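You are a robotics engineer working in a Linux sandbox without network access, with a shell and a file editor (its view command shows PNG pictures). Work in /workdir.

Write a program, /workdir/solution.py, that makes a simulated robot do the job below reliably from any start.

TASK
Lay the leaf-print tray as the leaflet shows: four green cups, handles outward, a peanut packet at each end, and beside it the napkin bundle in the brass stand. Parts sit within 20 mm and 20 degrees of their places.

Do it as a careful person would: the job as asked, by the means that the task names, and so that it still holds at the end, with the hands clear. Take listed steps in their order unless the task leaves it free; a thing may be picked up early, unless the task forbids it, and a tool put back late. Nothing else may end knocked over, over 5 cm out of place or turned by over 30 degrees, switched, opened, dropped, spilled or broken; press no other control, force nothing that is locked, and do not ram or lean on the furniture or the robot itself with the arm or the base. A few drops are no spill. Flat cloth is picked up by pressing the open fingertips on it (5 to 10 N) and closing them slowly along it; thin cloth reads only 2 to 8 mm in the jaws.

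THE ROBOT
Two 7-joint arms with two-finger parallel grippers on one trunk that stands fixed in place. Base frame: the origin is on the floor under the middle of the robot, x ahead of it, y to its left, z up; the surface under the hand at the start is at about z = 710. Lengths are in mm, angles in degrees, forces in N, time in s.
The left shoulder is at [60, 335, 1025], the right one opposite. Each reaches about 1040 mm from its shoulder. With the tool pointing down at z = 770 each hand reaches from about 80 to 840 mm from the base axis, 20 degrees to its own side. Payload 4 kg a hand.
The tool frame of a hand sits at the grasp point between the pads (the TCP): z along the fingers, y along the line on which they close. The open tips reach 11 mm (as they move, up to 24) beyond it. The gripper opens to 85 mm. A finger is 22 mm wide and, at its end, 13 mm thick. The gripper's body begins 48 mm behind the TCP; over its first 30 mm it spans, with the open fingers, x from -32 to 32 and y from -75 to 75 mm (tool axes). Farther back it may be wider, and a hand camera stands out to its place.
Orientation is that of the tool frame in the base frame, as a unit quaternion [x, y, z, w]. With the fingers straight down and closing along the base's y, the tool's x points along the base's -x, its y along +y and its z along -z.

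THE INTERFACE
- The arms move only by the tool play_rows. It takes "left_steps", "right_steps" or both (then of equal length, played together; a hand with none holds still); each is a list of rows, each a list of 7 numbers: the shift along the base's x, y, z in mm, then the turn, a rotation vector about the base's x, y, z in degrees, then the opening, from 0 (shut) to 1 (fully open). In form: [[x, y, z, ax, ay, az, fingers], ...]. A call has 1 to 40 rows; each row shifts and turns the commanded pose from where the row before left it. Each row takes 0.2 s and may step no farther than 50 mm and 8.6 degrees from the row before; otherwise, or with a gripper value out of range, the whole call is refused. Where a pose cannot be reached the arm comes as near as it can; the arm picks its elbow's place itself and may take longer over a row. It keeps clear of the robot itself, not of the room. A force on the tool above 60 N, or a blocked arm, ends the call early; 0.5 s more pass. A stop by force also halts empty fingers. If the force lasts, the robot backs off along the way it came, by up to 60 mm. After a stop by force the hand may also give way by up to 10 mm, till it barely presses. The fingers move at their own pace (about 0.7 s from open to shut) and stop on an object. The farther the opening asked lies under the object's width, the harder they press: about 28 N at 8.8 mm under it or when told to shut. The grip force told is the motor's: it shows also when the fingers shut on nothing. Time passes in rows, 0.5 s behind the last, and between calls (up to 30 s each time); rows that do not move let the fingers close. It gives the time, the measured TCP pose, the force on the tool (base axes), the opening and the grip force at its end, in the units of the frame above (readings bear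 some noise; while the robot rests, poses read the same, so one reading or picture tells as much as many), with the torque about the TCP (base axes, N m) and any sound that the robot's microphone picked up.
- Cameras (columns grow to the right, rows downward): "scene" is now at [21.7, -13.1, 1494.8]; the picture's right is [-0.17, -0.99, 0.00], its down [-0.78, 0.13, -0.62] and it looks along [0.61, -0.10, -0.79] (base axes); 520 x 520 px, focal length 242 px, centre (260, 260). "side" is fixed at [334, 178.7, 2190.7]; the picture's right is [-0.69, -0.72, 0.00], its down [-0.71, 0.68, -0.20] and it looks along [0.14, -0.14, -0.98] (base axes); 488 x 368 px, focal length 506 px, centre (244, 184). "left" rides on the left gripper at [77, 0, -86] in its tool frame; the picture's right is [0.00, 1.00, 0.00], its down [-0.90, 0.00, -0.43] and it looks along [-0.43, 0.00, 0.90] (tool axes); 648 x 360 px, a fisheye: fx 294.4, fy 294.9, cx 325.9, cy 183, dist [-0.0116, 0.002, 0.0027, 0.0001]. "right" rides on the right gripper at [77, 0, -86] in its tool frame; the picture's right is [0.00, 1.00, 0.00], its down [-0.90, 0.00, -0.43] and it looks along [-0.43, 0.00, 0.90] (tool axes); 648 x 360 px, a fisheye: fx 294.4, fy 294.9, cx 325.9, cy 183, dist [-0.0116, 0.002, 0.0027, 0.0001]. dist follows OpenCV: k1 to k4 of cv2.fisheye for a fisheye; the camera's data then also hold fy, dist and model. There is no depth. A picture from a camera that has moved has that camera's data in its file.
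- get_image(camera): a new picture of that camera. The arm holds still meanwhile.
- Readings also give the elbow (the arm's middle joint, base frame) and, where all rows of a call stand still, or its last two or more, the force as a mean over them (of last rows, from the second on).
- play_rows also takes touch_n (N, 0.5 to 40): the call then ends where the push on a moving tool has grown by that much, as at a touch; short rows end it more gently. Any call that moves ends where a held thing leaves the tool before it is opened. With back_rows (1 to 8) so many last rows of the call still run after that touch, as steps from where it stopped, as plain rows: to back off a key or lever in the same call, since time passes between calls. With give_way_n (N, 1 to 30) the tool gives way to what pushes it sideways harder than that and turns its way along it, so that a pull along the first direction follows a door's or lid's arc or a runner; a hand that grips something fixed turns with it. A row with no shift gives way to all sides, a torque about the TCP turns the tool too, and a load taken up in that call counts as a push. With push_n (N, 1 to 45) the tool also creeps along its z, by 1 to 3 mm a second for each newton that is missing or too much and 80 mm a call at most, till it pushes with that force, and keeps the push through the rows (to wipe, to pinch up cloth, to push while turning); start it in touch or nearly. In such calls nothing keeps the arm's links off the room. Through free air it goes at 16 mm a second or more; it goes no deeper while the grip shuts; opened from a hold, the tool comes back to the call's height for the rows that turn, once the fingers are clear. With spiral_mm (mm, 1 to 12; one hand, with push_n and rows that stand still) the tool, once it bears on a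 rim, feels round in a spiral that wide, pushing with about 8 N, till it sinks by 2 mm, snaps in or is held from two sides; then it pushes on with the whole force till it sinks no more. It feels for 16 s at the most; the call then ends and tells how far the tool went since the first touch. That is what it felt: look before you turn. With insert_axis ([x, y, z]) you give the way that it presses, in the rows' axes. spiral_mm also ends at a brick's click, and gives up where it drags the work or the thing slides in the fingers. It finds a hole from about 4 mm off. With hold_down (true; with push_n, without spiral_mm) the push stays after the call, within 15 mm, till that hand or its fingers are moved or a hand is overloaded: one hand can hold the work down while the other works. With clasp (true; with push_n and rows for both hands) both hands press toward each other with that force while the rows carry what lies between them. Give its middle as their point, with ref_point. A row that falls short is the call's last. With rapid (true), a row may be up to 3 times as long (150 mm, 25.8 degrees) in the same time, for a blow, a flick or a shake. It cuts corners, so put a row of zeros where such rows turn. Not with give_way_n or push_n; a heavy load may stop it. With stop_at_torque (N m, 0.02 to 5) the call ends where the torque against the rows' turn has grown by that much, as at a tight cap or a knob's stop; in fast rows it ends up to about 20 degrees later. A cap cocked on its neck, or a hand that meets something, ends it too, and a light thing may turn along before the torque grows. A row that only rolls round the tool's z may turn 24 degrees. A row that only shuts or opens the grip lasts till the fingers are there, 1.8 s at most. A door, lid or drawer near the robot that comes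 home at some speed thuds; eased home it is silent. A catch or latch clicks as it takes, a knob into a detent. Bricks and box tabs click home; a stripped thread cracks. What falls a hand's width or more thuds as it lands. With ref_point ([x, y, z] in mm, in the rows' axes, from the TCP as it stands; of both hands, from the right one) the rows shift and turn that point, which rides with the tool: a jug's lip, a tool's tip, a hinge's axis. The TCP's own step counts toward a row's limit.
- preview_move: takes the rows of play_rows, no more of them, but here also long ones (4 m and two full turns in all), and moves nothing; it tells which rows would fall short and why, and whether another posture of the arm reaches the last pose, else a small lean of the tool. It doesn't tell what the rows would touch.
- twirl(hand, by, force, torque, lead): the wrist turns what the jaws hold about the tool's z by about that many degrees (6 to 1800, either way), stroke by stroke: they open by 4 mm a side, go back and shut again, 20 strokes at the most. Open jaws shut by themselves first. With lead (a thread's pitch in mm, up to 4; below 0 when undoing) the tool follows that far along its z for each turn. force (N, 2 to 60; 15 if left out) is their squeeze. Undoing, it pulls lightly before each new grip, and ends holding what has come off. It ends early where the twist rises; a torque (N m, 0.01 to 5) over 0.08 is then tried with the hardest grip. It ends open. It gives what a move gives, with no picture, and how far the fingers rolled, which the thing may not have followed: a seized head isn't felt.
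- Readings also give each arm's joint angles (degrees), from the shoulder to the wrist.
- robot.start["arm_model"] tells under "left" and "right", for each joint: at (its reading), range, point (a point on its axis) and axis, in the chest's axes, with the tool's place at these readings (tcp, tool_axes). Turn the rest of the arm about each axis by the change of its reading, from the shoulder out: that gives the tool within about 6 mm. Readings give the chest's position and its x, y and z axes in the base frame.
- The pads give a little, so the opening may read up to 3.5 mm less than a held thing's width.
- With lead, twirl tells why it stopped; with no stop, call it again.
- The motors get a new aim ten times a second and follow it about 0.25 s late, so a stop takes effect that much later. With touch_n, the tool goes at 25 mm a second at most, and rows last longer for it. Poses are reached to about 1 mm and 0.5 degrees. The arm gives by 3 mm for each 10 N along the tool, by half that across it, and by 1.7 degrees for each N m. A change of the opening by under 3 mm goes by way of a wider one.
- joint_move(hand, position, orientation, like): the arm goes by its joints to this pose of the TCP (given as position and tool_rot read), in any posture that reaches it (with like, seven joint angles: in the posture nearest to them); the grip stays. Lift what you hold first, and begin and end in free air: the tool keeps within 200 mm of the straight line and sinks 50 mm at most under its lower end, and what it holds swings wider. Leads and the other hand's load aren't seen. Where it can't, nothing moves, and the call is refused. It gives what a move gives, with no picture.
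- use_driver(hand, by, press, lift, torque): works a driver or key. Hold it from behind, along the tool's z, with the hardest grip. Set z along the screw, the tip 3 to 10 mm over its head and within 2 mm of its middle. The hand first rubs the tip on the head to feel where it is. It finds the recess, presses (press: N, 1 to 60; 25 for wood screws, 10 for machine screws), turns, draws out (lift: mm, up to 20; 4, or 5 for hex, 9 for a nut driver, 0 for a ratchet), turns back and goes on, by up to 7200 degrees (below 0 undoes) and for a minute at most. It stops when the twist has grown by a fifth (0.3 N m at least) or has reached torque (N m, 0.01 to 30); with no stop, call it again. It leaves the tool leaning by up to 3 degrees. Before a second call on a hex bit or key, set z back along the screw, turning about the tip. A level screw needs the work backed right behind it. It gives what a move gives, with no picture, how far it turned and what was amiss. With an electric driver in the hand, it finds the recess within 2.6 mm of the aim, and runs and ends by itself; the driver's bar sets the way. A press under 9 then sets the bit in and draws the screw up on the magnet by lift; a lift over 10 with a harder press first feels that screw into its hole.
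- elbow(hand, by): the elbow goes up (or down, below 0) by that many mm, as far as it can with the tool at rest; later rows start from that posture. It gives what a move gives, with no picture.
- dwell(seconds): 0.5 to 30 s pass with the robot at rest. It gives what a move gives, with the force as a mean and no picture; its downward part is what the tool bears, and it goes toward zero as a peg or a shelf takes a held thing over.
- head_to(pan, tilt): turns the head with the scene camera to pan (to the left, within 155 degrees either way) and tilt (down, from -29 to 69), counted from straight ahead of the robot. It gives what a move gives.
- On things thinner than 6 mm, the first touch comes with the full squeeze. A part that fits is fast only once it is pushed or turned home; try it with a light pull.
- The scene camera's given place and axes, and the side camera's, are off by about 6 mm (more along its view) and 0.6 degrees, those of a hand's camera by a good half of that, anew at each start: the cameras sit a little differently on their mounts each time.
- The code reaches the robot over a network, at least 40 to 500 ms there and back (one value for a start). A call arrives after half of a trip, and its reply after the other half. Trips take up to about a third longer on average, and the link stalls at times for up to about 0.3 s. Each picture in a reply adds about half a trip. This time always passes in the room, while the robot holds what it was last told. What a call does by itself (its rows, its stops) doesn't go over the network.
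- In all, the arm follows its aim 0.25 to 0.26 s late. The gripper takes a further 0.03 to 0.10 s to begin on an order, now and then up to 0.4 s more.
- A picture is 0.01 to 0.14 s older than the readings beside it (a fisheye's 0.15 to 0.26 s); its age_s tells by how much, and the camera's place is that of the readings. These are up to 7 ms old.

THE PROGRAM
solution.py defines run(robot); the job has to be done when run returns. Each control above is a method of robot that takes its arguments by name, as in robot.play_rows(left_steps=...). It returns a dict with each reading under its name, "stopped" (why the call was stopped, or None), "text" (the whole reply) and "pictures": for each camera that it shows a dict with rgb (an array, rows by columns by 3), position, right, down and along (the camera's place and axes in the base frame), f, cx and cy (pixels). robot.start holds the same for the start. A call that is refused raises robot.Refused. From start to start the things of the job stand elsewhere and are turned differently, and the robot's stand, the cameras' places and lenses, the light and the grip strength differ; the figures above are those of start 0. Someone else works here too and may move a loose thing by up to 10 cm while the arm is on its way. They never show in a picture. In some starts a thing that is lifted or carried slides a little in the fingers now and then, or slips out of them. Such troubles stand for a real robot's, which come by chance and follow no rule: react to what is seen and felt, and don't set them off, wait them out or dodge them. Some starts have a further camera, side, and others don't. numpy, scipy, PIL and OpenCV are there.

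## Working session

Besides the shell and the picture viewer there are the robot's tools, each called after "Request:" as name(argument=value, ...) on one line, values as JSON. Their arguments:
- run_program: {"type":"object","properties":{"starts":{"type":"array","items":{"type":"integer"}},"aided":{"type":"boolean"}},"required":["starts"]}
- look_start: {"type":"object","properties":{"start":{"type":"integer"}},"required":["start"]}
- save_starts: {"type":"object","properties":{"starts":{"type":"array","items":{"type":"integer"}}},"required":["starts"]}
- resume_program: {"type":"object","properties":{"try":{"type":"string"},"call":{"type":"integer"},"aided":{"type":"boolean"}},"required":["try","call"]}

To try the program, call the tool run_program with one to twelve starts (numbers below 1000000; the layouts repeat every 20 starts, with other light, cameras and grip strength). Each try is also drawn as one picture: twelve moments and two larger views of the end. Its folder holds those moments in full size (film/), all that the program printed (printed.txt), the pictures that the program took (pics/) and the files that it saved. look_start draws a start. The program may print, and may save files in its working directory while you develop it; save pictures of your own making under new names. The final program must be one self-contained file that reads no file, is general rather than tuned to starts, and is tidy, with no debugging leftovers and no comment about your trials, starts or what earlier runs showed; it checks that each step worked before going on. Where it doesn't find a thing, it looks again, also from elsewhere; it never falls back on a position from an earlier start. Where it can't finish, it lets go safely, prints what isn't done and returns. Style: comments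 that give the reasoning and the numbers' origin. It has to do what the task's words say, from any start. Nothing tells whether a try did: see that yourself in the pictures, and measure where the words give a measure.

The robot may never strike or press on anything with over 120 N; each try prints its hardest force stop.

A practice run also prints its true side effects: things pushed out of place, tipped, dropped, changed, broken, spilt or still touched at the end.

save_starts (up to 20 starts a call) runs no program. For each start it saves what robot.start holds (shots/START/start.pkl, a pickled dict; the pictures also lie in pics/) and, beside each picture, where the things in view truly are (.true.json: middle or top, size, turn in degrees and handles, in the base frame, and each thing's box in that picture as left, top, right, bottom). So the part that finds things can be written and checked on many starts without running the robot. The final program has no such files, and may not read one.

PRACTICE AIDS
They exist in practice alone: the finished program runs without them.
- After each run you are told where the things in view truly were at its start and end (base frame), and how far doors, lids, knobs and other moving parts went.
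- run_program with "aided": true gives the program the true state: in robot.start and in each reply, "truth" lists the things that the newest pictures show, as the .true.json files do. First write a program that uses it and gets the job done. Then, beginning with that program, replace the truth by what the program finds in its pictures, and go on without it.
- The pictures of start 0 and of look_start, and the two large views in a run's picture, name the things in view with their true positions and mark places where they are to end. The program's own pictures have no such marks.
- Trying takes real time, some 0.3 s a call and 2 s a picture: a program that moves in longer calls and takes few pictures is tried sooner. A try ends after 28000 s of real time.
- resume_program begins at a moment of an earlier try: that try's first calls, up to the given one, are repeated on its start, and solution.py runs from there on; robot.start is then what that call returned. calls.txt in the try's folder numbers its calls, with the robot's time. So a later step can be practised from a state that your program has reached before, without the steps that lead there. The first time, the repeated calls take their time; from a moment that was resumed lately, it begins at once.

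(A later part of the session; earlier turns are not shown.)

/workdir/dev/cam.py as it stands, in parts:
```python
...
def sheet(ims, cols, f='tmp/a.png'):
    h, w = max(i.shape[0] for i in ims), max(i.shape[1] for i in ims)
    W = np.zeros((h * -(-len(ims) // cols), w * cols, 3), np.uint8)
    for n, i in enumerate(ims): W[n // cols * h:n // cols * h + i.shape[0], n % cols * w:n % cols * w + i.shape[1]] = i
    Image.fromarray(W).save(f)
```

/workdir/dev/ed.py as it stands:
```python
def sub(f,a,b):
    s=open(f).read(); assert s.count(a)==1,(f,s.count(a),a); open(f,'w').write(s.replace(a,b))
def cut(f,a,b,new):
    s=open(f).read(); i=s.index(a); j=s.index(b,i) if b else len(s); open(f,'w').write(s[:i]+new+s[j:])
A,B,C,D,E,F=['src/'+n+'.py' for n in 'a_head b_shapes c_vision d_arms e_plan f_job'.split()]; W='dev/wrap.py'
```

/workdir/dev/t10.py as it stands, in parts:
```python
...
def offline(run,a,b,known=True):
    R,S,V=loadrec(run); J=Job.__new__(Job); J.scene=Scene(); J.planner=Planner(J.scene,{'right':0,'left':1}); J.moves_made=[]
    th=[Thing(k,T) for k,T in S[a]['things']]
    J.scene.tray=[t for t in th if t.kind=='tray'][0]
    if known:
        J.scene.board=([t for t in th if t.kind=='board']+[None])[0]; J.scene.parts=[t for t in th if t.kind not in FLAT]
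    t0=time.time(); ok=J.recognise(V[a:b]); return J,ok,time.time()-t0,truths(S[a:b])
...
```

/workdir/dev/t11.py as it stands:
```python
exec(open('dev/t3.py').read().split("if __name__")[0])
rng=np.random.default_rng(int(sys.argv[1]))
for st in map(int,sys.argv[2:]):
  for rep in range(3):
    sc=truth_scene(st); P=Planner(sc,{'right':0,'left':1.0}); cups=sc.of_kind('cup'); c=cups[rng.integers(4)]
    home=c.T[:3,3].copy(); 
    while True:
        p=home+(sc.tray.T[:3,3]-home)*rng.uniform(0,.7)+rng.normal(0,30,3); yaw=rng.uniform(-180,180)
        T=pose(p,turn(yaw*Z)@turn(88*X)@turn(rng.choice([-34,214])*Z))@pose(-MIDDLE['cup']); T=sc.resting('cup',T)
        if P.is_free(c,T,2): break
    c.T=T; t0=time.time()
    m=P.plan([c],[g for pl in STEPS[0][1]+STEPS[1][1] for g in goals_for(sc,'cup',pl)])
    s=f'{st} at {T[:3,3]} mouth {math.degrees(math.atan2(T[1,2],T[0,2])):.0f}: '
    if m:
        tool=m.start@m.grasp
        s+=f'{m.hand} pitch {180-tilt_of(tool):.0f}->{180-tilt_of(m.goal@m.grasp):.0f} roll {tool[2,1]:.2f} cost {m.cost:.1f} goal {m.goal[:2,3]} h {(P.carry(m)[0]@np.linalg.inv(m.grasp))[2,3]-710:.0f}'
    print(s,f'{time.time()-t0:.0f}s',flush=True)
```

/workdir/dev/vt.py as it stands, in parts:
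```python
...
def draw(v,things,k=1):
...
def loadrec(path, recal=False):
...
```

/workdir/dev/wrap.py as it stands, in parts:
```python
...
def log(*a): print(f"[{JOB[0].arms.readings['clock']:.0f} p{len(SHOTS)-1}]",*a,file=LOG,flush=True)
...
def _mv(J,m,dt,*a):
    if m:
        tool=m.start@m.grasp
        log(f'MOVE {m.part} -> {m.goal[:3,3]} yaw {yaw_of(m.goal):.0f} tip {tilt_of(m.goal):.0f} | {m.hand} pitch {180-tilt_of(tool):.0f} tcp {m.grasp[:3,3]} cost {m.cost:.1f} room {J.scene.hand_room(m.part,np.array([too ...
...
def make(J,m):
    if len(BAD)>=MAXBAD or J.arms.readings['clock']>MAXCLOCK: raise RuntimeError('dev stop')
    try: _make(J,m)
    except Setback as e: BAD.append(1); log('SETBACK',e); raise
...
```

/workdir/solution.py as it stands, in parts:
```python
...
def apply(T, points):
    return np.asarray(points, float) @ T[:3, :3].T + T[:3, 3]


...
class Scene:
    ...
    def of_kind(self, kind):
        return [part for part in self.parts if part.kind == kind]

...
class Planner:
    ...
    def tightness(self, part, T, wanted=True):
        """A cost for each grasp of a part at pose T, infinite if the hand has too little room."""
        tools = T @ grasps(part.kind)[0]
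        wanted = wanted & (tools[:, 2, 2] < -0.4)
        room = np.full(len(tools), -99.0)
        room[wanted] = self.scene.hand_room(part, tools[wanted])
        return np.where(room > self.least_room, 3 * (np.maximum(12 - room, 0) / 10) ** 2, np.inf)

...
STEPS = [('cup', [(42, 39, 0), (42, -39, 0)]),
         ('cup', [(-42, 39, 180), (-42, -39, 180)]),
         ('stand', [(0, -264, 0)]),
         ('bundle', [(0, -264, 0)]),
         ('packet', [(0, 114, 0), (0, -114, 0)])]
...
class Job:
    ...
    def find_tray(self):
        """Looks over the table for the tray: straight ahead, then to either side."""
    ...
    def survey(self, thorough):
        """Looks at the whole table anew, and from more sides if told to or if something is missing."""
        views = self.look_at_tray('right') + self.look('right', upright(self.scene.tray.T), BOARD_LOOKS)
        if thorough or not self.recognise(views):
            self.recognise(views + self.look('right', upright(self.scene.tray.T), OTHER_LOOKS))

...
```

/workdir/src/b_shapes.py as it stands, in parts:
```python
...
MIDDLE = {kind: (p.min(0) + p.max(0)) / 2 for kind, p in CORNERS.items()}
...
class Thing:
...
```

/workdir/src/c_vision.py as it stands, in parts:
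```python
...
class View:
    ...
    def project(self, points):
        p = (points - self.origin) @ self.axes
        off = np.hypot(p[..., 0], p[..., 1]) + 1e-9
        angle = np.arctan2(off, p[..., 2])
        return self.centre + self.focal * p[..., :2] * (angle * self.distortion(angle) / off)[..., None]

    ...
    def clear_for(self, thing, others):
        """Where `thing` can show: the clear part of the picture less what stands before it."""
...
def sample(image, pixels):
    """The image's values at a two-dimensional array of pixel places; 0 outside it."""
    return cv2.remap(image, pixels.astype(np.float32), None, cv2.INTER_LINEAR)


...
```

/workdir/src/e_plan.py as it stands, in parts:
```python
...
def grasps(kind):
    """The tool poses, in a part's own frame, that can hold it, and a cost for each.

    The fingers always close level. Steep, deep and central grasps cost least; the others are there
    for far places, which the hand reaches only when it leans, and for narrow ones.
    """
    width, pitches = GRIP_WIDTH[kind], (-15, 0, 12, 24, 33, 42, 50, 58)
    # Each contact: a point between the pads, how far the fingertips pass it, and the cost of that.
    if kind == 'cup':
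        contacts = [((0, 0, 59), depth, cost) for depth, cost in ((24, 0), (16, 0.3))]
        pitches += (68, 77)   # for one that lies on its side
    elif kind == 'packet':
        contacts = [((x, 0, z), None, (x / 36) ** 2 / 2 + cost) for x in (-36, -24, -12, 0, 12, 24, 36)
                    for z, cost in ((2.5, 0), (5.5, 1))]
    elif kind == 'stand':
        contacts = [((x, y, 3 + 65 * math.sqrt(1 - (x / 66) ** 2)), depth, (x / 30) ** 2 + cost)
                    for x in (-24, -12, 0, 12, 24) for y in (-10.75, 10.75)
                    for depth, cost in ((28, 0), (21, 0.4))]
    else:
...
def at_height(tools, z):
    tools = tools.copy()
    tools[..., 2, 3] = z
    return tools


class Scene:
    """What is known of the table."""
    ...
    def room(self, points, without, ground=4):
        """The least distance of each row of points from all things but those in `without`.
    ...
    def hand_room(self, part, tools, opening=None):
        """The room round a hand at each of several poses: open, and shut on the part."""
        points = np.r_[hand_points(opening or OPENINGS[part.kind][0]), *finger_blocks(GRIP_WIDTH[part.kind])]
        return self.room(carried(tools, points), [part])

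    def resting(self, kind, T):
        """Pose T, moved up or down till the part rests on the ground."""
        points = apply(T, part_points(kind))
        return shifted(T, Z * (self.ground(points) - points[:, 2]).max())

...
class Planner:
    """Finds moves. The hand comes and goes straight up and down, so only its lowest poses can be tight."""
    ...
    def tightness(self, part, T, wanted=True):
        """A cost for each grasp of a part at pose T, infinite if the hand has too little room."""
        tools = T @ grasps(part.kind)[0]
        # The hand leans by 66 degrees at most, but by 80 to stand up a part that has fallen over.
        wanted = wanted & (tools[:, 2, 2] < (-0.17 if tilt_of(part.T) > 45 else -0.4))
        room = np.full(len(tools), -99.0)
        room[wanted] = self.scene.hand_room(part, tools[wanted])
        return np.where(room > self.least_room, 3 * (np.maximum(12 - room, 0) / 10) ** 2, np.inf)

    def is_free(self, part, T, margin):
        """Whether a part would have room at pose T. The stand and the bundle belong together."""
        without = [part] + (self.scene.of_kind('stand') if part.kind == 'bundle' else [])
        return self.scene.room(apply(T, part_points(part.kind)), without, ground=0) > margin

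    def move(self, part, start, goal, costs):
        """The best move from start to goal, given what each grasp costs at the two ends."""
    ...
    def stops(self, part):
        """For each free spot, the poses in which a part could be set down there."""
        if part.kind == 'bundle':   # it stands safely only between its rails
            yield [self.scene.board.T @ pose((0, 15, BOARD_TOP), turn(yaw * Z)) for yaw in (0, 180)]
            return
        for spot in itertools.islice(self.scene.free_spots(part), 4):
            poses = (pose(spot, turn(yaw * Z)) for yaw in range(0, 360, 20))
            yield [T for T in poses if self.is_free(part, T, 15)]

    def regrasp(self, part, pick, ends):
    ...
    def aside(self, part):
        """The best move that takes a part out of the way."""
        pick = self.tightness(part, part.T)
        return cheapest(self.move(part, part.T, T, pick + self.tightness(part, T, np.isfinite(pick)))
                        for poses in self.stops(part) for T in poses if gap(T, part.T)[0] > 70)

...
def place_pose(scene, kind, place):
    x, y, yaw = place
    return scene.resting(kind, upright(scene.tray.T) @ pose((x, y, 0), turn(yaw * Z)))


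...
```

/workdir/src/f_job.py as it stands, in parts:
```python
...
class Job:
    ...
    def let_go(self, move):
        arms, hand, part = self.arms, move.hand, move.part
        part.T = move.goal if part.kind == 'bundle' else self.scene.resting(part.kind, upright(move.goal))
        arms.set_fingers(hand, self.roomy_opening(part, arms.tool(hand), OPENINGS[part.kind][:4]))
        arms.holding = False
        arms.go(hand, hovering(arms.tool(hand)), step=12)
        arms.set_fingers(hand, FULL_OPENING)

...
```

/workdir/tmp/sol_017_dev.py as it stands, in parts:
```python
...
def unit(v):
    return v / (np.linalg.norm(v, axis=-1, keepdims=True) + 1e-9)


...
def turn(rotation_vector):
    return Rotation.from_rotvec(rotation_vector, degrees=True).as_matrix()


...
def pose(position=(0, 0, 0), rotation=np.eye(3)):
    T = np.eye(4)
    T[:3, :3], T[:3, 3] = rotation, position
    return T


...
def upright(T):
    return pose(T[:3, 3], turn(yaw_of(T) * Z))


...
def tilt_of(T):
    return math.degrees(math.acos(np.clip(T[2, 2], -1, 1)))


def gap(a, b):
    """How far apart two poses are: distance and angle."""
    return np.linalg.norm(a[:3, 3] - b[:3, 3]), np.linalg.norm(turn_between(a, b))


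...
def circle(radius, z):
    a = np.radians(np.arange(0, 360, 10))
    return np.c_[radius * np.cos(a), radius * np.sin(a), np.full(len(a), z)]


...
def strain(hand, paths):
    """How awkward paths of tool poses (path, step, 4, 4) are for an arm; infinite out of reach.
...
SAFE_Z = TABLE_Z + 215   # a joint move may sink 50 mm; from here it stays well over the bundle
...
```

```bash
cd /workdir && cat > tmp/e.py <<'E'
exec(open('dev/ed.py').read())
sub(E,"pitches += (68, 77) ","pitches += (68, 77, 90, 110) ")
sub(E,"""            poses = (pose(spot, turn(yaw * Z)) for yaw in range(0, 360, 20))
            yield [T for T in poses if self.is_free(part, T, 15)]
""","""            poses = [pose(spot, turn(yaw * Z)) for yaw in range(0, 360, 20)]
            if fallen(part.T):   # if it can't be stood up as it lies, it can be laid another way
                lying = pose(rotation=part.T[:3, :3]) @ pose(-MIDDLE[part.kind])
                poses += [self.scene.resting(part.kind, T @ lying) for T in poses[::2]]
            yield [T for T in poses if self.is_free(part, T, 15)]
""")
sub(E,"(-0.17 if tilt_of(part.T) > 45 else -0.4)","(-0.17 if fallen(part.T) else -0.4)")
sub(A,"def gap(a, b):","""def fallen(T):
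    return tilt_of(T) > 45


def gap(a, b):""")
sub(F,"""        part.T = move.goal if part.kind == 'bundle' else self.scene.resting(part.kind, upright(move.goal))
""","""        stays = part.kind == 'bundle' or fallen(move.goal)
        part.T = move.goal if stays else self.scene.resting(part.kind, upright(move.goal))
""")
sub('dev/t11.py',"pitch {180-tilt_of(tool):.0f}->","tilt {tilt_of(m.goal):.0f} pitch {180-tilt_of(tool):.0f}->")
E
python3 tmp/e.py; export OMP_NUM_THREADS=1 OPENBLAS_NUM_THREADS=1; python3 dev/t10.py runs/019_start115 55 60 plan | tail -1
 (timeout 500 python3 dev/t11.py 1 0 1 2 5 > tmp/p1.txt & timeout 500 python3 dev/t11.py 2 8 9 13 14 > tmp/p2.txt; wait; cat tmp/p1.txt tmp/p2.txt | grep -v "tilt 0")
```

```text
no move
2 at [ 637.8 -167.1  740.2] mouth 20: right tilt 88 pitch 11->11 roll 0.19 cost 4.1 goal [ 506.6 -194.9] h 135 10s
2 at [ 507.4 -206.   748.2] mouth -58: right tilt 88 pitch 25->25 roll 0.19 cost 5.7 goal [ 505.3 -194.7] h 65 15s
5 at [ 743.5 -141.7  740.2] mouth 27:  23s
8 at [ 546.8 -350.9  742.3] mouth 144: right tilt 88 pitch 11->11 roll -0.19 cost 6.6 goal [ 566.7 -248.2] h 65 24s
8 at [ 487.1 -134.8  748.2] mouth 36: right tilt 88 pitch 11->11 roll 0.19 cost 5.9 goal [ 535.6 -188.6] h 65 18s
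9 at [444.4 -34.8 748.2] mouth -112:  17s
14 at [ 572.1 -178.6  748.2] mouth 108: right tilt 88 pitch 25->25 roll -0.19 cost 6.5 goal [518.  110.9] h 175 27s
14 at [ 627.5 -129.6  748.2] mouth 166:  22s
```

```bash
cd /workdir && cat > dev/x4.py <<'E'

# ---- experiment: lays cups on their sides first, then does the cups' step
MAXBAD=9
_lay=Job.lay_tray
def lay(J):
    J.scene.tray=J.find_tray(); J.survey(False)
    rng=np.random.default_rng(int(J.scene.board.T[0,3]*10))
    for c in J.scene.of_kind('cup')[:2]:
        for _ in range(200):
            p=apply(J.scene.tray.T,(rng.uniform(-330,20),rng.uniform(-250,50),0))
            T=J.scene.resting('cup',pose(p,turn(rng.uniform(-180,180)*Z)@turn(88*X)@turn(rng.choice([-30,210])*Z))@pose(-MIDDLE['cup']))
            if not J.planner.is_free(c,T,20): continue
            m=J.planner.move(c,c.T,T,J.planner.tightness(c,c.T)+J.planner.tightness(c,T))
            if m and m.hand=='right': break
        _mv(J,m,0)
        try: J.make(m)
        except Setback as e: print('sabotage',e)
    J.scene.parts=[]; log('SABOTAGE DONE')
    del STEPS[2:]
    _lay(J)
Job.lay_tray=lay
E
cat src/*.py dev/wrap.py dev/x4.py > solution.py
```

```text
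(no output)
```

Request:
run_program(starts=[102,103,110,116], aided=true)

```text
start 102: the program ran to its end; ended at 578 s after 197 calls; force stops 0; side effects: none; picture: runs/020_start102/film.png
truly, at the start (base frame, mm): green cup middle [586.0, -120.0, 750.0], turned -104.0 degrees; green cup middle [633.0, -244.0, 745.0], turned -51.0 degrees; green cup middle [444.0, -80.0, 750.0], turned 48.0 degrees; green cup middle [452.0, -232.0, 750.0], turned 74.0 degrees; peanut packet middle [580.0, 261.0, 724.0], turned -19.0 degrees; peanut packet middle [534.0, 126.0, 728.0], turned -95.0 degrees; brass napkin stand middle [530.0, 56.0, 752.0], turned -3.0 degrees; napkin bundle middle [527.0, -2.0, 770.0], turned -3.0 degrees; snack board middle [527.0, -17.0, 727.0], turned -93.0 degrees; leaflet middle [880.0, 325.0, 830.0], turned -89.0 degrees; placemat middle [808.0, -75.0, 710.0]; leaf-print serving tray middle [812.0, -72.0, 719.0], turned -88.0 degrees; teaspoon middle [750.0, -425.0, 717.0], turned 5.0 degrees
truly, at the end (base frame, mm): green cup middle [747.0, -148.0, 739.0], turned 164.0 degrees; green cup middle [862.0, -32.0, 746.0], turned 1.0 degrees; green cup middle [518.0, -293.0, 737.0], turned 81.0 degrees; green cup middle [867.0, -107.0, 746.0], turned 1.0 degrees; peanut packet middle [580.0, 261.0, 724.0], turned -19.0 degrees; peanut packet middle [534.0, 126.0, 728.0], turned -95.0 degrees; brass napkin stand middle [530.0, 56.0, 752.0], turned -3.0 degrees; napkin bundle middle [527.0, -2.0, 770.0], turned -3.0 degrees
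Not done: 2 cup(s) not in place
clock 577.9 pics 51

start 103: the program ran to its end; ended at 397 s after 170 calls; force stops 0; side effects: none; picture: runs/020_start103/film.png
truly, at the start (base frame, mm): green cup middle [626.0, -181.0, 750.0], turned 33.0 degrees; green cup middle [573.0, -406.0, 744.0], turned -119.0 degrees; green cup middle [458.0, -222.0, 750.0], turned 178.0 degrees; green cup middle [453.0, -355.0, 750.0], turned -138.0 degrees; peanut packet middle [525.0, 107.0, 728.0], turned -87.0 degrees; peanut packet middle [525.0, 23.0, 728.0], turned -92.0 degrees; brass napkin stand middle [525.0, -47.0, 752.0], turned 0.0 degrees; napkin bundle middle [525.0, -105.0, 770.0], turned 0.0 degrees; snack board middle [525.0, -120.0, 727.0], turned -90.0 degrees
truly, at the end (base frame, mm): green cup middle [867.0, -208.0, 746.0], turned 1.0 degrees; green cup middle [866.0, -132.0, 746.0], turned 4.0 degrees; green cup middle [760.0, -135.0, 746.0], turned 178.0 degrees; green cup middle [767.0, -211.0, 746.0], turned -177.0 degrees; peanut packet middle [525.0, 107.0, 728.0], turned -87.0 degrees; peanut packet middle [525.0, 23.0, 728.0], turned -92.0 degrees; brass napkin stand middle [525.0, -47.0, 752.0], turned 0.0 degrees; napkin bundle middle [525.0, -105.0, 770.0], turned 0.0 degrees
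sabotage the hand met something on its way to the cup
sabotage the hand met something on its way to the cup
Looking again: no hold of the cup
The tray is laid.
clock 396.6 pics 39

start 110: the program ran to its end; ended at 594 s after 215 calls; force stops 0; side effects: none; picture: runs/020_start110/film.png
truly, at the start (base frame, mm): green cup middle [543.0, -138.0, 750.0], turned -82.0 degrees; green cup middle [550.0, -257.0, 750.0], turned 59.0 degrees; green cup middle [459.0, -149.0, 750.0], turned -95.0 degrees; green cup middle [437.0, -328.0, 747.0], turned 87.0 degrees; peanut packet middle [523.0, 211.0, 728.0], turned -106.0 degrees; peanut packet middle [491.0, 94.0, 728.0], turned -92.0 degrees; brass napkin stand middle [491.0, 24.0, 752.0], turned 0.0 degrees; napkin bundle middle [491.0, -34.0, 770.0], turned 0.0 degrees; snack board middle [491.0, -49.0, 727.0], turned -90.0 degrees; leaf-print serving tray middle [762.0, -122.0, 720.0], turned -88.0 degrees; placemat middle [758.0, -124.0, 710.0]; leaflet middle [849.0, 275.0, 830.0], turned -90.0 degrees
truly, at the end (base frame, mm): green cup middle [815.0, -157.0, 746.0], turned 4.0 degrees; green cup middle [712.0, -81.0, 746.0], turned 179.0 degrees; green cup middle [813.0, -78.0, 746.0], turned -5.0 degrees; green cup middle [735.0, -232.0, 736.0], turned -144.0 degrees; peanut packet middle [523.0, 211.0, 728.0], turned -106.0 degrees; peanut packet middle [491.0, 94.0, 728.0], turned -92.0 degrees; brass napkin stand middle [491.0, 24.0, 752.0], turned 0.0 degrees; napkin bundle middle [491.0, -34.0, 770.0], turned 0.0 degrees; paper napkin middle [682.0, 652.0, 743.0]; paper napkin middle [677.0, 661.0, 742.0]; paper napkin middle [681.0, 664.0, 743.0]; snack packet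 middle [711.0, 577.0, 743.0], turned 89.0 degrees; zip bag middle [690.0, 663.0, 739.0]; snack packet middle [711.0, 576.0, 724.0], turned 90.0 degrees
sabotage the cup is not where it should be
Not done: 1 cup(s) not in place
clock 594.1 pics 54

start 116: the program ran to its end; ended at 1820 s after 617 calls; force stops 0; side effects: none; picture: runs/020_start116/film.png
truly, at the start (base frame, mm): green cup middle [736.0, -200.0, 749.0], turned -137.0 degrees; green cup middle [704.0, -299.0, 750.0], turned 161.0 degrees; green cup middle [518.0, -164.0, 745.0], turned 114.0 degrees; green cup middle [515.0, -341.0, 745.0], turned 104.0 degrees; peanut packet middle [614.0, 172.0, 728.0], turned 91.0 degrees; peanut packet middle [634.0, 63.0, 728.0], turned -92.0 degrees; brass napkin stand middle [634.0, -7.0, 752.0], turned 0.0 degrees; napkin bundle middle [633.0, -65.0, 770.0], turned 0.0 degrees; snack board middle [633.0, -80.0, 727.0], turned -90.0 degrees; teaspoon middle [850.0, -475.0, 717.0], turned 5.0 degrees
truly, at the end (base frame, mm): green cup middle [595.0, -199.0, 750.0], turned 21.0 degrees; green cup middle [862.0, -163.0, 746.0], turned -180.0 degrees; green cup middle [963.0, -84.0, 746.0], turned 2.0 degrees; green cup middle [950.0, -166.0, 746.0], turned -142.0 degrees; peanut packet middle [614.0, 172.0, 728.0], turned 91.0 degrees; peanut packet middle [634.0, 63.0, 728.0], turned -92.0 degrees; brass napkin stand middle [634.0, -7.0, 752.0], turned 0.0 degrees; napkin bundle middle [633.0, -65.0, 770.0], turned 0.0 degrees; snack board middle [633.0, -80.0, 727.0], turned -90.0 degrees; placemat middle [907.0, -125.0, 710.0]; leaf-print serving tray middle [914.0, -122.0, 720.0], turned -88.0 degrees; teaspoon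 middle [850.0, -475.0, 717.0], turned 5.0 degrees
Looking again: the cup was stopped on its way
dev stop
clock 1819.7 pics 113
```

```bash
cd /workdir && cat > dev/lg.sh <<'E'
#!/bin/bash
# compact log: moves, setbacks, close looks, and fallen things in surveys
grep -v "lowered True\|touch \[\|  grip \|  held " $1/log.txt | awk '/\]      /{ if ($0 ~ /leaning ([4-9][0-9]|1[0-9][0-9]) / || $0 ~ /truetilt ([4-9][0-9]|1[0-9][0-9])/) print; next} /recognise/{print $1,$2,$3,$4,$5; next} {print}' | sed 's/, turned/ t/; s/, leaning/ l/; s/ tcp \[[^]]*\]//; s/  */ /g' | cut -c1-${W:-170}
E
bash dev/lg.sh runs/020_start102; bash dev/lg.sh runs/020_start103 | head -12
```

```text
[57 p7] recognise True 10s
[57 p7] MOVE cup at (439, -87, 718) t 49 l 0 -> [ 491.2 -276.2 747. ] yaw 39 tip 88 | right pitch 50 cost 3.1 room [33.8 13.4] 0s
[80 p8] close cup at (439, -87, 718) t 46 l 0 q0.98 err [ 2.4 0.2 -0.5] yaw -2 truetilt 0
[119 p10] close cup at (493, -295, 747) t 47 l 88 q0.53 err [ 7.9 -0.5 6.1] yaw -34 truetilt 85
[119 p10] MOVE cup at (589, -111, 718) t -104 l 0 -> [ 763.3 -118.1 754.9] yaw -164 tip 88 | right pitch 33 cost 2.9 room [ 2.9 22.7] 0s
[169 p11] close cup at (589, -111, 718) t -104 l 0 q0.96 err [ 1.1 -1.2 -0.5] yaw 0 truetilt 0
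[198 p13] close cup at (759, -127, 755) t -161 l 88 q0.31 err [-3.4 -7.7 12.4] yaw 35 truetilt 84
[198 p13] SABOTAGE DONE
[230 p19] recognise True 7s
[230 p19] cup at (489, -296, 734) t 87 l 88 q0.67 err [3.4 0.5 0.2] yaw 6 truetilt 85
[230 p19] cup at (768, -123, 740) t -178 l 83 q0.58 err [ 0.1 -1. 2.1] yaw 18 truetilt 84
[230 p19] MOVE cup at (621, -237, 715) t -49 l 14 -> [854.6 -31. 714. ] yaw 1 tip 0 | right pitch 31 cost 0.3 room [46.5 35.1] 2s
[245 p20] close cup at (621, -237, 715) t -49 l 14 q0.86 err [ 1.8 -1.1 -1.4] yaw 2 truetilt 15
[276 p22] close cup at (855, -31, 714) t -2 l 0 q0.79 err [ 2.6 1.6 -0.5] yaw -3 truetilt 0
[276 p22] MOVE cup at (451, -242, 718) t 73 l 0 -> [ 855.7 -109. 714. ] yaw 1 tip 0 | right pitch 42 cost 1.5 room [30.9 9.6] 1s
[293 p23] close cup at (451, -242, 718) t 73 l 0 q0.97 err [ 1.8 0.7 -0.5] yaw -1 truetilt 0
[330 p25] close cup at (859, -108, 714) t 1 l 0 q0.66 err [ 2. -0.8 -0.5] yaw 0 truetilt 0
[387 p30] recognise True 4s
[387 p30] cup at (489, -296, 734) t 87 l 88 q0.72 err [3.4 0.5 0.2] yaw 6 truetilt 85
[387 p30] cup at (768, -123, 740) t 179 l 83 q0.57 err [ 2. -1.9 2.6] yaw 15 truetilt 84
[467 p40] recognise True 6s
[467 p40] cup at (488, -296, 735) t 86 l 84 q0.68 err [2.7 0.9 2.3] yaw 5 truetilt 85
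[467 p40] cup at (765, -122, 740) t 178 l 83 q0.58 err [-0.7 -0.7 1.8] yaw 14 truetilt 84
[544 p50] recognise True 6s
[544 p50] cup at (488, -295, 735) t 84 l 84 q0.68 err [2.7 1.1 2.2] yaw 3 truetilt 85
[544 p50] cup at (765, -122, 740) t 178 l 83 q0.58 err [-0.7 -0.7 1.8] yaw 14 truetilt 84
[57 p7] recognise True 9s
[57 p7] MOVE cup at (468, -223, 718) t 178 l 0 -> [ 760.3 -211. 755.2] yaw -168 tip 88 | right pitch 33 cost 1.3 room [13.7 23.8] 0s
[82 p8] close cup at (468, -223, 718) t 175 l 0 q0.97 err [-0.3 -0.4 -0.5] yaw -3 truetilt 0
[87 p8] failed pick q0.70
[87 p8] SETBACK the hand met something on its way to the cup
[87 p8] MOVE cup at (579, -390, 716) t -118 l 17 -> [ 573.3 -331.1 747. ] yaw -78 tip 88 | right pitch 61 cost 2.2 room [13.3 13.6] 0s
[97 p9] close cup at (579, -390, 716) t -118 l 17 q0.96 err [ 1. -1.7 -0.7] yaw 1 truetilt 18
[103 p9] failed pick q0.96
[103 p9] SETBACK the hand met something on its way to the cup
[103 p9] SABOTAGE DONE
[139 p15] recognise True 8s
[139 p15] MOVE cup at (579, -390, 716) t -117 l 17 -> [ 854. -132.2 714. ] yaw 1 tip 0 | right pitch 16 cost 0.3 room [38.7 99. ] 3s
```

```bash
cd /workdir && grep -v "\]      " runs/020_start103/log.txt | sed -n 2,14p | cut -c1-190; bash dev/lg.sh runs/020_start110 | sed -n '5,40p'
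```

```text
[57 p7] MOVE cup at (468, -223, 718), turned 178, leaning 0 -> [ 760.3 -211.   755.2] yaw -168 tip 88 | right pitch 33 tcp [ 1.7  1.7 55.2] cost 1.3 room [13.7 23.8] 0s
[82 p8]    close cup at (468, -223, 718), turned 175, leaning 0 q0.97 err [-0.3 -0.4 -0.5] yaw -3 truetilt 0
[85 p8]    stop play_rows row 8 (right hand): touch [ 465.6 -223.6  796.9] [-0.2 -0.5  1.1]
[87 p8]    failed pick q0.70
[87 p8] SETBACK the hand met something on its way to the cup
[87 p8] MOVE cup at (579, -390, 716), turned -118, leaning 17 -> [ 573.3 -331.1  747. ] yaw -78 tip 88 | right pitch 61 tcp [ 3.1  3.1 58. ] cost 2.2 room [13.3 13.6] 0s
[97 p9]    close cup at (579, -390, 716), turned -118, leaning 17 q0.96 err [ 1.  -1.7 -0.7] yaw 1 truetilt 18
[100 p9]    stop play_rows row 12 (right hand): touch [ 580.8 -412.4  775.4] [-0.4 -0.1  0. ]
[103 p9]    failed pick q0.96
[103 p9] SETBACK the hand met something on its way to the cup
[103 p9] SABOTAGE DONE
[139 p15] recognise True 8s {'right': array([ 1.6,  2.3, -0.7, -0.2, -0. , -0.3])}
[139 p15] MOVE cup at (579, -390, 716), turned -117, leaning 17 -> [ 854.  -132.2  714. ] yaw 1 tip 0 | right pitch 16 tcp [ 2.1  1.2 55.2] cost 0.3 room [38.7 99. ] 3s
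[117 p10] SETBACK the cup is not where it should be
[117 p10] MOVE cup at (460, -139, 718) t -95 l 0 -> [ 517.8 -315.3 739. ] yaw -155 tip 88 | right pitch 42 cost 4.2 room [3.6 7.2] 0s
[133 p11] close cup at (460, -139, 718) t -95 l 0 q0.97 err [ 0.1 -0.4 -0.5] yaw -0 truetilt 0
[173 p13] close cup at (518, -315, 739) t -152 l 88 q0.54 err [-1.1 -1.2 3.6] yaw 28 truetilt 85
[173 p13] SABOTAGE DONE
[206 p19] recognise True 7s
[206 p19] cup at (517, -314, 736) t -148 l 82 q0.59 err [-0.3 -0.2 3.4] yaw 32 truetilt 85
[206 p19] cup at (728, -202, 741) t -110 l 82 q0.47 err [-0.4 0.8 3.8] yaw 33 truetilt 84
[206 p19] MOVE cup at (517, -314, 736) t -148 l 82 -> [803.3 -80.2 714. ] yaw 1 tip 0 | right pitch 50 cost 0.2 room [11.3 74.8] 2s
[222 p20] close cup at (517, -314, 736) t -151 l 82 q0.59 err [-0.5 -0.2 3.8] yaw 29 truetilt 85
[257 p22] close cup at (803, -80, 714) t -2 l 0 q0.74 err [ 0.3 -1.5 -0.5] yaw 3 truetilt 0
[257 p22] MOVE cup at (542, -128, 718) t -81 l 0 -> [ 805.2 -158.2 714. ] yaw 1 tip 0 | right pitch 24 cost 0.6 room [10.4 11.5] 1s
[270 p23] close cup at (542, -128, 718) t -84 l 0 q0.95 err [-0. 0.2 -0.5] yaw -2 truetilt 0
[300 p25] close cup at (805, -158, 714) t 4 l 0 q0.72 err [ 0.2 -0.4 -0.5] yaw 0 truetilt 0
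[300 p25] MOVE cup at (546, -264, 718) t 55 l 0 -> [719.4 -82.2 714. ] yaw -179 tip 0 | right pitch 12 cost 0.0 room [99. 16.9] 1s
[314 p26] close cup at (546, -264, 718) t 61 l 0 q0.81 err [ 0.3 2.1 -0.5] yaw 2 truetilt 0
[342 p28] close cup at (722, -80, 714) t -178 l 0 q0.65 err [ 0.1 0.2 -0.5] yaw 3 truetilt 0
[400 p33] recognise True 4s
[400 p33] cup at (728, -202, 741) t -113 l 82 q0.48 err [ 2.3 -1.3 4.2] yaw 31 truetilt 84
[481 p43] recognise True 9s
[481 p43] cup at (728, -202, 741) t -113 l 82 q0.48 err [ 2.3 -1.3 4.2] yaw 31 truetilt 84
[560 p53] recognise True 10s
[560 p53] cup at (728, -202, 741) t -113 l 82 q0.47 err [ 2.3 -1.3 4.2] yaw 31 truetilt 84
```

```bash
cd /workdir && W=150 bash dev/lg.sh runs/020_start116 | grep -v "close" | head -42
```

```text
[56 p7] recognise True 10s
[56 p7] MOVE cup at (524, -351, 712) t 107 l 12 -> [ 926.1 -346.2 739. ] yaw -81 tip 88 | right pitch 49 cost 2.0 room [99. 7.2] 0s
[110 p10] MOVE cup at (530, -173, 713) t 117 l 14 -> [ 649.9 -195. 747. ] yaw 93 tip 88 | right pitch 20 cost 2.6 room [46.5 8.8] 0s
[152 p13] SABOTAGE DONE
[186 p19] recognise True 11s
[186 p19] cup at (922, -351, 731) t 67 l 81 q0.73 err [-6.7 11.3 13.2] yaw 123 truetilt 85
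[186 p19] cup at (649, -193, 736) t 98 l 80 q0.67 err [ 0.5 -0.7 -3. ] yaw 31 truetilt 85
[186 p19] MOVE cup at (649, -193, 736) t 98 l 80 -> [952.8 -82.3 714. ] yaw 1 tip 0 | right pitch 16 cost 2.0 room [11.3 41.6] 2s
[248 p22] MOVE cup at (713, -303, 718) t 161 l 0 -> [ 648.4 -155.7 716. ] yaw -20 tip 0 | right pitch 0 cost 5.0 room [54.1 30.5] 21s
[297 p24] text right hand out of reach, approached as far as the arm can: row 8 (row 8: joint 7 at its end (1 is at the shoulder); short by 4.0 mm and
[321 p24] SETBACK the cup was stopped on its way
[346 p29] recognise True 5s
[346 p29] cup at (922, -351, 731) t 67 l 81 q0.71 err [-7.1 11.5 13.7] yaw 123 truetilt 85
[346 p29] MOVE cup at (922, -351, 731) t 67 l 81 -> [ 603.3 -200.7 716.1] yaw -80 tip 0 | right pitch 67 cost 5.4 room [10.6 45.7] 32s
[423 p32] MOVE cup at (603, -201, 718) t -80 l 0 -> [ 954.6 -160. 714. ] yaw 1 tip 0 | right pitch 58 cost 4.3 room [20.2 4.9] 1s
[471 p35] MOVE cup at (734, -195, 714) t -137 l 15 -> [869.2 -83.6 714. ] yaw -179 tip 0 | right pitch 29 cost 0.4 room [23.6 28.3] 1s
[511 p38] MOVE cup at (712, -304, 718) t 161 l 0 -> [ 870.6 -161.5 714. ] yaw -179 tip 0 | right pitch 50 cost 1.6 room [99. 9.2] 0s
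[575 p46] recognise True 5s
[575 p46] MOVE cup at (868, -69, 720) t -177 l 14 -> [ 678.2 -260.6 716. ] yaw 120 tip 0 | right pitch 38 cost 3.5 room [ 2.5 57.3] 22s
[638 p49] MOVE cup at (668, -271, 718) t 109 l 0 -> [ 663.2 -200.6 716. ] yaw -20 tip 0 | right pitch 0 cost 0.0 room [99. 57.7] 18s
[698 p52] MOVE cup at (663, -201, 718) t -23 l 0 -> [ 663.2 -275.6 716. ] yaw -80 tip 0 | right pitch 0 cost 0.0 room [58.8 99. ] 16s
[746 p55] MOVE cup at (663, -276, 718) t -77 l 0 -> [ 588.2 -200.5 716. ] yaw 100 tip 0 | right pitch 0 cost 0.0 room [99. 89.] 33s
[811 p58] MOVE cup at (588, -201, 718) t 100 l 0 -> [ 588.2 -275.5 716. ] yaw 0 tip 0 | right pitch 0 cost 0.0 room [89.3 99. ] 27s
[872 p61] MOVE cup at (588, -276, 718) t -3 l 0 -> [ 588.2 -200.5 716. ] yaw 160 tip 0 | right pitch 0 cost 0.0 room [99. 89.] 25s
[934 p64] MOVE cup at (588, -201, 718) t 160 l 0 -> [ 588.2 -275.5 716. ] yaw -140 tip 0 | right pitch 0 cost 0.0 room [55.7 99. ] 23s
[991 p67] MOVE cup at (588, -276, 718) t -137 l 0 -> [ 588.2 -200.5 716. ] yaw 60 tip 0 | right pitch 0 cost 0.0 room [99. 95.1] 29s
[1055 p70] MOVE cup at (588, -201, 718) t 57 l 0 -> [ 588.2 -275.5 716. ] yaw 60 tip 0 | right pitch 0 cost 0.0 room [94.5 99. ] 25s
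[1112 p73] MOVE cup at (588, -276, 718) t 60 l 0 -> [ 588.2 -200.5 716. ] yaw 20 tip 0 | right pitch 0 cost 0.0 room [99. 58.3] 28s
[1178 p76] MOVE cup at (588, -201, 718) t 17 l 0 -> [ 588.2 -275.5 716. ] yaw 0 tip 0 | right pitch 0 cost 0.0 room [57.1 99. ] 27s
[1235 p79] MOVE cup at (588, -276, 718) t 3 l 0 -> [ 663.2 -275.6 716. ] yaw 0 tip 0 | right pitch 0 cost 0.0 room [99. 99.] 16s
[1281 p82] MOVE cup at (663, -276, 718) t 0 l 0 -> [ 588.2 -200.5 716. ] yaw 0 tip 0 | right pitch 0 cost 0.0 room [99. 55.6] 17s
[1327 p85] MOVE cup at (584, -201, 718) t 3 l 0 -> [ 663.2 -275.6 716. ] yaw -80 tip 0 | right pitch 0 cost 0.0 room [56.3 99. ] 18s
[1377 p88] MOVE cup at (663, -276, 718) t -83 l 0 -> [ 588.2 -275.5 716. ] yaw 140 tip 0 | right pitch 0 cost 0.0 room [99. 99.] 18s
[1433 p91] MOVE cup at (588, -276, 718) t 140 l 0 -> [ 588.2 -200.5 716. ] yaw 0 tip 0 | right pitch 0 cost 0.0 room [99. 79.2] 20s
[1495 p94] MOVE cup at (588, -201, 718) t -6 l 0 -> [ 588.2 -275.5 716. ] yaw -20 tip 0 | right pitch 0 cost 0.0 room [55.4 99. ] 22s
[1548 p97] MOVE cup at (588, -276, 718) t -17 l 0 -> [ 663.2 -275.6 716. ] yaw 20 tip 0 | right pitch 0 cost 0.0 room [99. 99.] 22s
[1601 p100] MOVE cup at (663, -276, 718) t 20 l 0 -> [ 588.2 -275.5 716. ] yaw 60 tip 0 | right pitch 0 cost 0.0 room [99. 99.] 23s
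[1660 p103] MOVE cup at (588, -276, 718) t 60 l 0 -> [ 588.2 -200.5 716. ] yaw 20 tip 0 | right pitch 0 cost 0.0 room [99. 58.3] 23s
[1719 p106] MOVE cup at (588, -201, 718) t 20 l 0 -> [ 588.2 -275.5 716. ] yaw -40 tip 0 | right pitch 0 cost 0.0 room [58.3 99. ] 20s
[1771 p109] MOVE cup at (588, -276, 718) t -40 l 0 -> [ 588.2 -200.5 716. ] yaw 20 tip 0 | right pitch 0 cost 0.0 room [99. 58.3] 17s
[1820 p112] MOVE cup at (586, -204, 718) t 20 l 0 -> [ 663.2 -200.6 716. ] yaw -140 tip 0 | right pitch 0 cost 0.0 room [86.5 92.3] 19s
```

```bash
cd /workdir && grep "\]      cup" runs/020_start103/log.txt | head -8 | cut -c1-120; cat > tmp/v.py <<'E'
exec(open('dev/t10.py').read().split("if __name__")[0])
for run,i in (('020_start102',41),('020_start110',44)):
    R,S,V=loadrec('runs/'+run); sc=Scene(); th=[Thing(k,T) for k,T in S[i]['things']]; sc.tray,sc.board,sc.parts=th[0],th[1],th[2:]
    P=Planner(sc,{'right':0,'left':1})
    for p in sc.parts:
        if fallen(p.T):
            tools=p.T@grasps('cup')[0]; ok=tools[:,2,2]<-.17; room=sc.hand_room(p,tools[ok]); t=P.tightness(p,p.T)
            st=strain('right',np.stack([at_height(tools,SAFE_Z),tools],1))[0]
            print(p,'mouth',p.T[:3,2]*10,'handle',p.T[:3,0]*10,'roomy',np.isfinite(t).sum(),'reach',np.isfinite(t+st).sum(),'best room',room.max(), 'ground gap',(sc.resting('cup',p.T)-p.T)[2,3])
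            for j in np.flatnonzero(np.isfinite(t))[:12]: print('   ',round(180-tilt_of(grasps('cup')[0][j])),round(180-tilt_of(tools[j])),round(t[j],1),round(st[j],1),end=';')
            print()
            print([ (pl,P.is_free(p,place_pose(sc,'cup',pl),3)) for pl in STEPS[1][1]], P.aside(p) is not None)
E
python3 tmp/v.py
```

```text
[57 p7]      cup at (468, -223, 718), turned 178, leaning 0 q0.74 err [-0.3 -1.  -0.5] yaw 0 truetilt 0
[57 p7]      cup at (579, -390, 716), turned -118, leaning 17 q0.70 err [ 1.  -1.7 -0.7] yaw 1 truetilt 18
[57 p7]      cup at (461, -350, 718), turned -136, leaning 0 q0.66 err [ 0.5 -1.8 -0.5] yaw 2 truetilt 0
[57 p7]      cup at (618, -187, 718), turned 34, leaning 0 q0.63 err [ 0.7 -0.8 -0.5] yaw 1 truetilt 0
[139 p15]      cup at (461, -350, 718), turned -139, leaning 0 q0.77 err [ 0.1 -1.5 -0.5] yaw -1 truetilt 0
[139 p15]      cup at (579, -390, 716), turned -117, leaning 17 q0.68 err [ 1.2 -1.8 -0.7] yaw 2 truetilt 18
[139 p15]      cup at (508, -281, 718), turned 177, leaning 0 q0.66 err [-0.6 -0.5 -0.5] yaw 0 truetilt 0
[139 p15]      cup at (619, -187, 718), turned 34, leaning 0 q0.56 err [ 0.8 -0.9 -0.5] yaw 1 truetilt 0
cup at (488, -296, 735), turned 86, leaning 84 mouth [ 9.7 -2.   1.1] handle [1.8 9.7 1.3] roomy 0 reach 0 best room -35.53394887205286 ground gap 6.181685706967983

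[((-42, 39, 180), np.True_), ((-42, -39, 180), np.False_)] False
cup at (765, -122, 740), turned 178, leaning 83 mouth [-3.  -9.4  1.3] handle [-9.3  2.6 -2.8] roomy 0 reach 0 best room -8.09648761767221 ground gap 3.171209365037157

[((-42, 39, 180), np.True_), ((-42, -39, 180), np.True_)] False
cup at (728, -202, 741), turned -113, leaning 82 mouth [ 5.1 -8.5  1.5] handle [-6.5 -4.9 -5.8] roomy 25 reach 1 best room 32.00446820807352 ground gap 2.2446098725811225
    33 52 1.2 inf;    42 44 1.5 inf;    50 38 1.3 inf;    58 32 0.8 inf;    68 27 0.1 inf;    77 24 0.0 inf;    90 25 0.0 inf;    33 49 0.0 inf;    33 49 0.0 inf;    42 40 0.0 inf;    42 40 0.0 inf;    50 33 0.0 inf;
[((-42, 39, 180), np.False_), ((-42, -39, 180), np.True_)] True
```

```bash
cd /workdir && cat > tmp/v.py <<'E'
exec(open('dev/t10.py').read().split("if __name__")[0])
ims=[]
def ends(cup,v,parts):
    out=[]
    for z,r,n in ((63,28.5,1),(0,23,-1)):
        c=apply(cup.T,(0,0,z)); f=n*cup.T[:3,2]@unit(v.origin-c)
        if f<.3: continue
        m=v.clear_for(cup,parts); pts=np.array([apply(cup.T,circle(q,z)) for q in (4,9,14,19,22,25,27,29)]); px=v.project(pts)
        if sample(m,px).mean()<.9: continue
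        b=sample(v.rgb[...,1],px)
        out.append((n,round(float(f),2),np.median(b,1)*100,b[:4].std()/b[:4].mean()*100))
        u=v.project(c).round().astype(int); im=cv2.copyMakeBorder(draw(v,[]),200,200,200,200,0); ims.append(cv2.resize(im[u[1]+160:u[1]+240,u[0]+160:u[0]+240],None,fx=1.5,fy=1.5,interpolation=cv2.INTER_CUBIC))
    return out
for run,a,b,i in (('020_start102',31,41,41),('020_start110',15,20,20),('020_start116',15,20,20),('019_start115',55,65,None)):
    R,S,V=loadrec('runs/'+run)
    parts=[Thing(k,T) for k,T in S[i]['things']][2:] if i else offline('runs/'+run,a,a+5)[0].scene.parts
    for p in parts:
        if fallen(p.T):
            print(run,p)
            for j in range(a,b):
                for o in ends(p,V[j],parts): print('   ',len(ims),j,o[0],o[1],o[2].round(),round(o[3]))
sheet(ims,12)
E
python3 tmp/v.py
```

```text
020_start102 cup at (488, -296, 735), turned 86, leaning 84
020_start102 cup at (765, -122, 740), turned 178, leaning 83
    1 32 1 0.51 [46. 48. 50. 51. 49. 63. 69. 59.] 14
    2 36 -1 0.42 [48. 48. 49. 52. 49. 47. 40. 37.] 8
    3 38 1 0.56 [63. 65. 65. 64. 64. 81. 84. 76.] 13
    4 39 1 0.71 [40. 40. 41. 41. 42. 57. 63. 62.] 16
020_start110 cup at (517, -314, 736), turned -148, leaning 82
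020_start110 cup at (728, -202, 741), turned -110, leaning 82
    5 17 -1 0.62 [40. 40. 41. 40. 41. 41. 35. 33.] 14
020_start116 cup at (922, -351, 731), turned 67, leaning 81
    6 18 1 0.31 [40. 39. 40. 47. 48. 47. 44. 38.] 21
020_start116 cup at (649, -193, 736), turned 98, leaning 80
    7 17 1 0.45 [26. 28. 27. 36. 40. 45. 45. 43.] 24
019_start115 cup at (673, -72, 742), turned 53, leaning 83
    8 60 1 0.72 [28. 28. 28. 29. 30. 40. 43. 47.] 23
    9 62 -1 0.46 [61. 60. 61. 61. 62. 49. 38. 32.] 12
    10 63 -1 0.64 [59. 60. 60. 60. 62. 50. 34. 29.] 11
```

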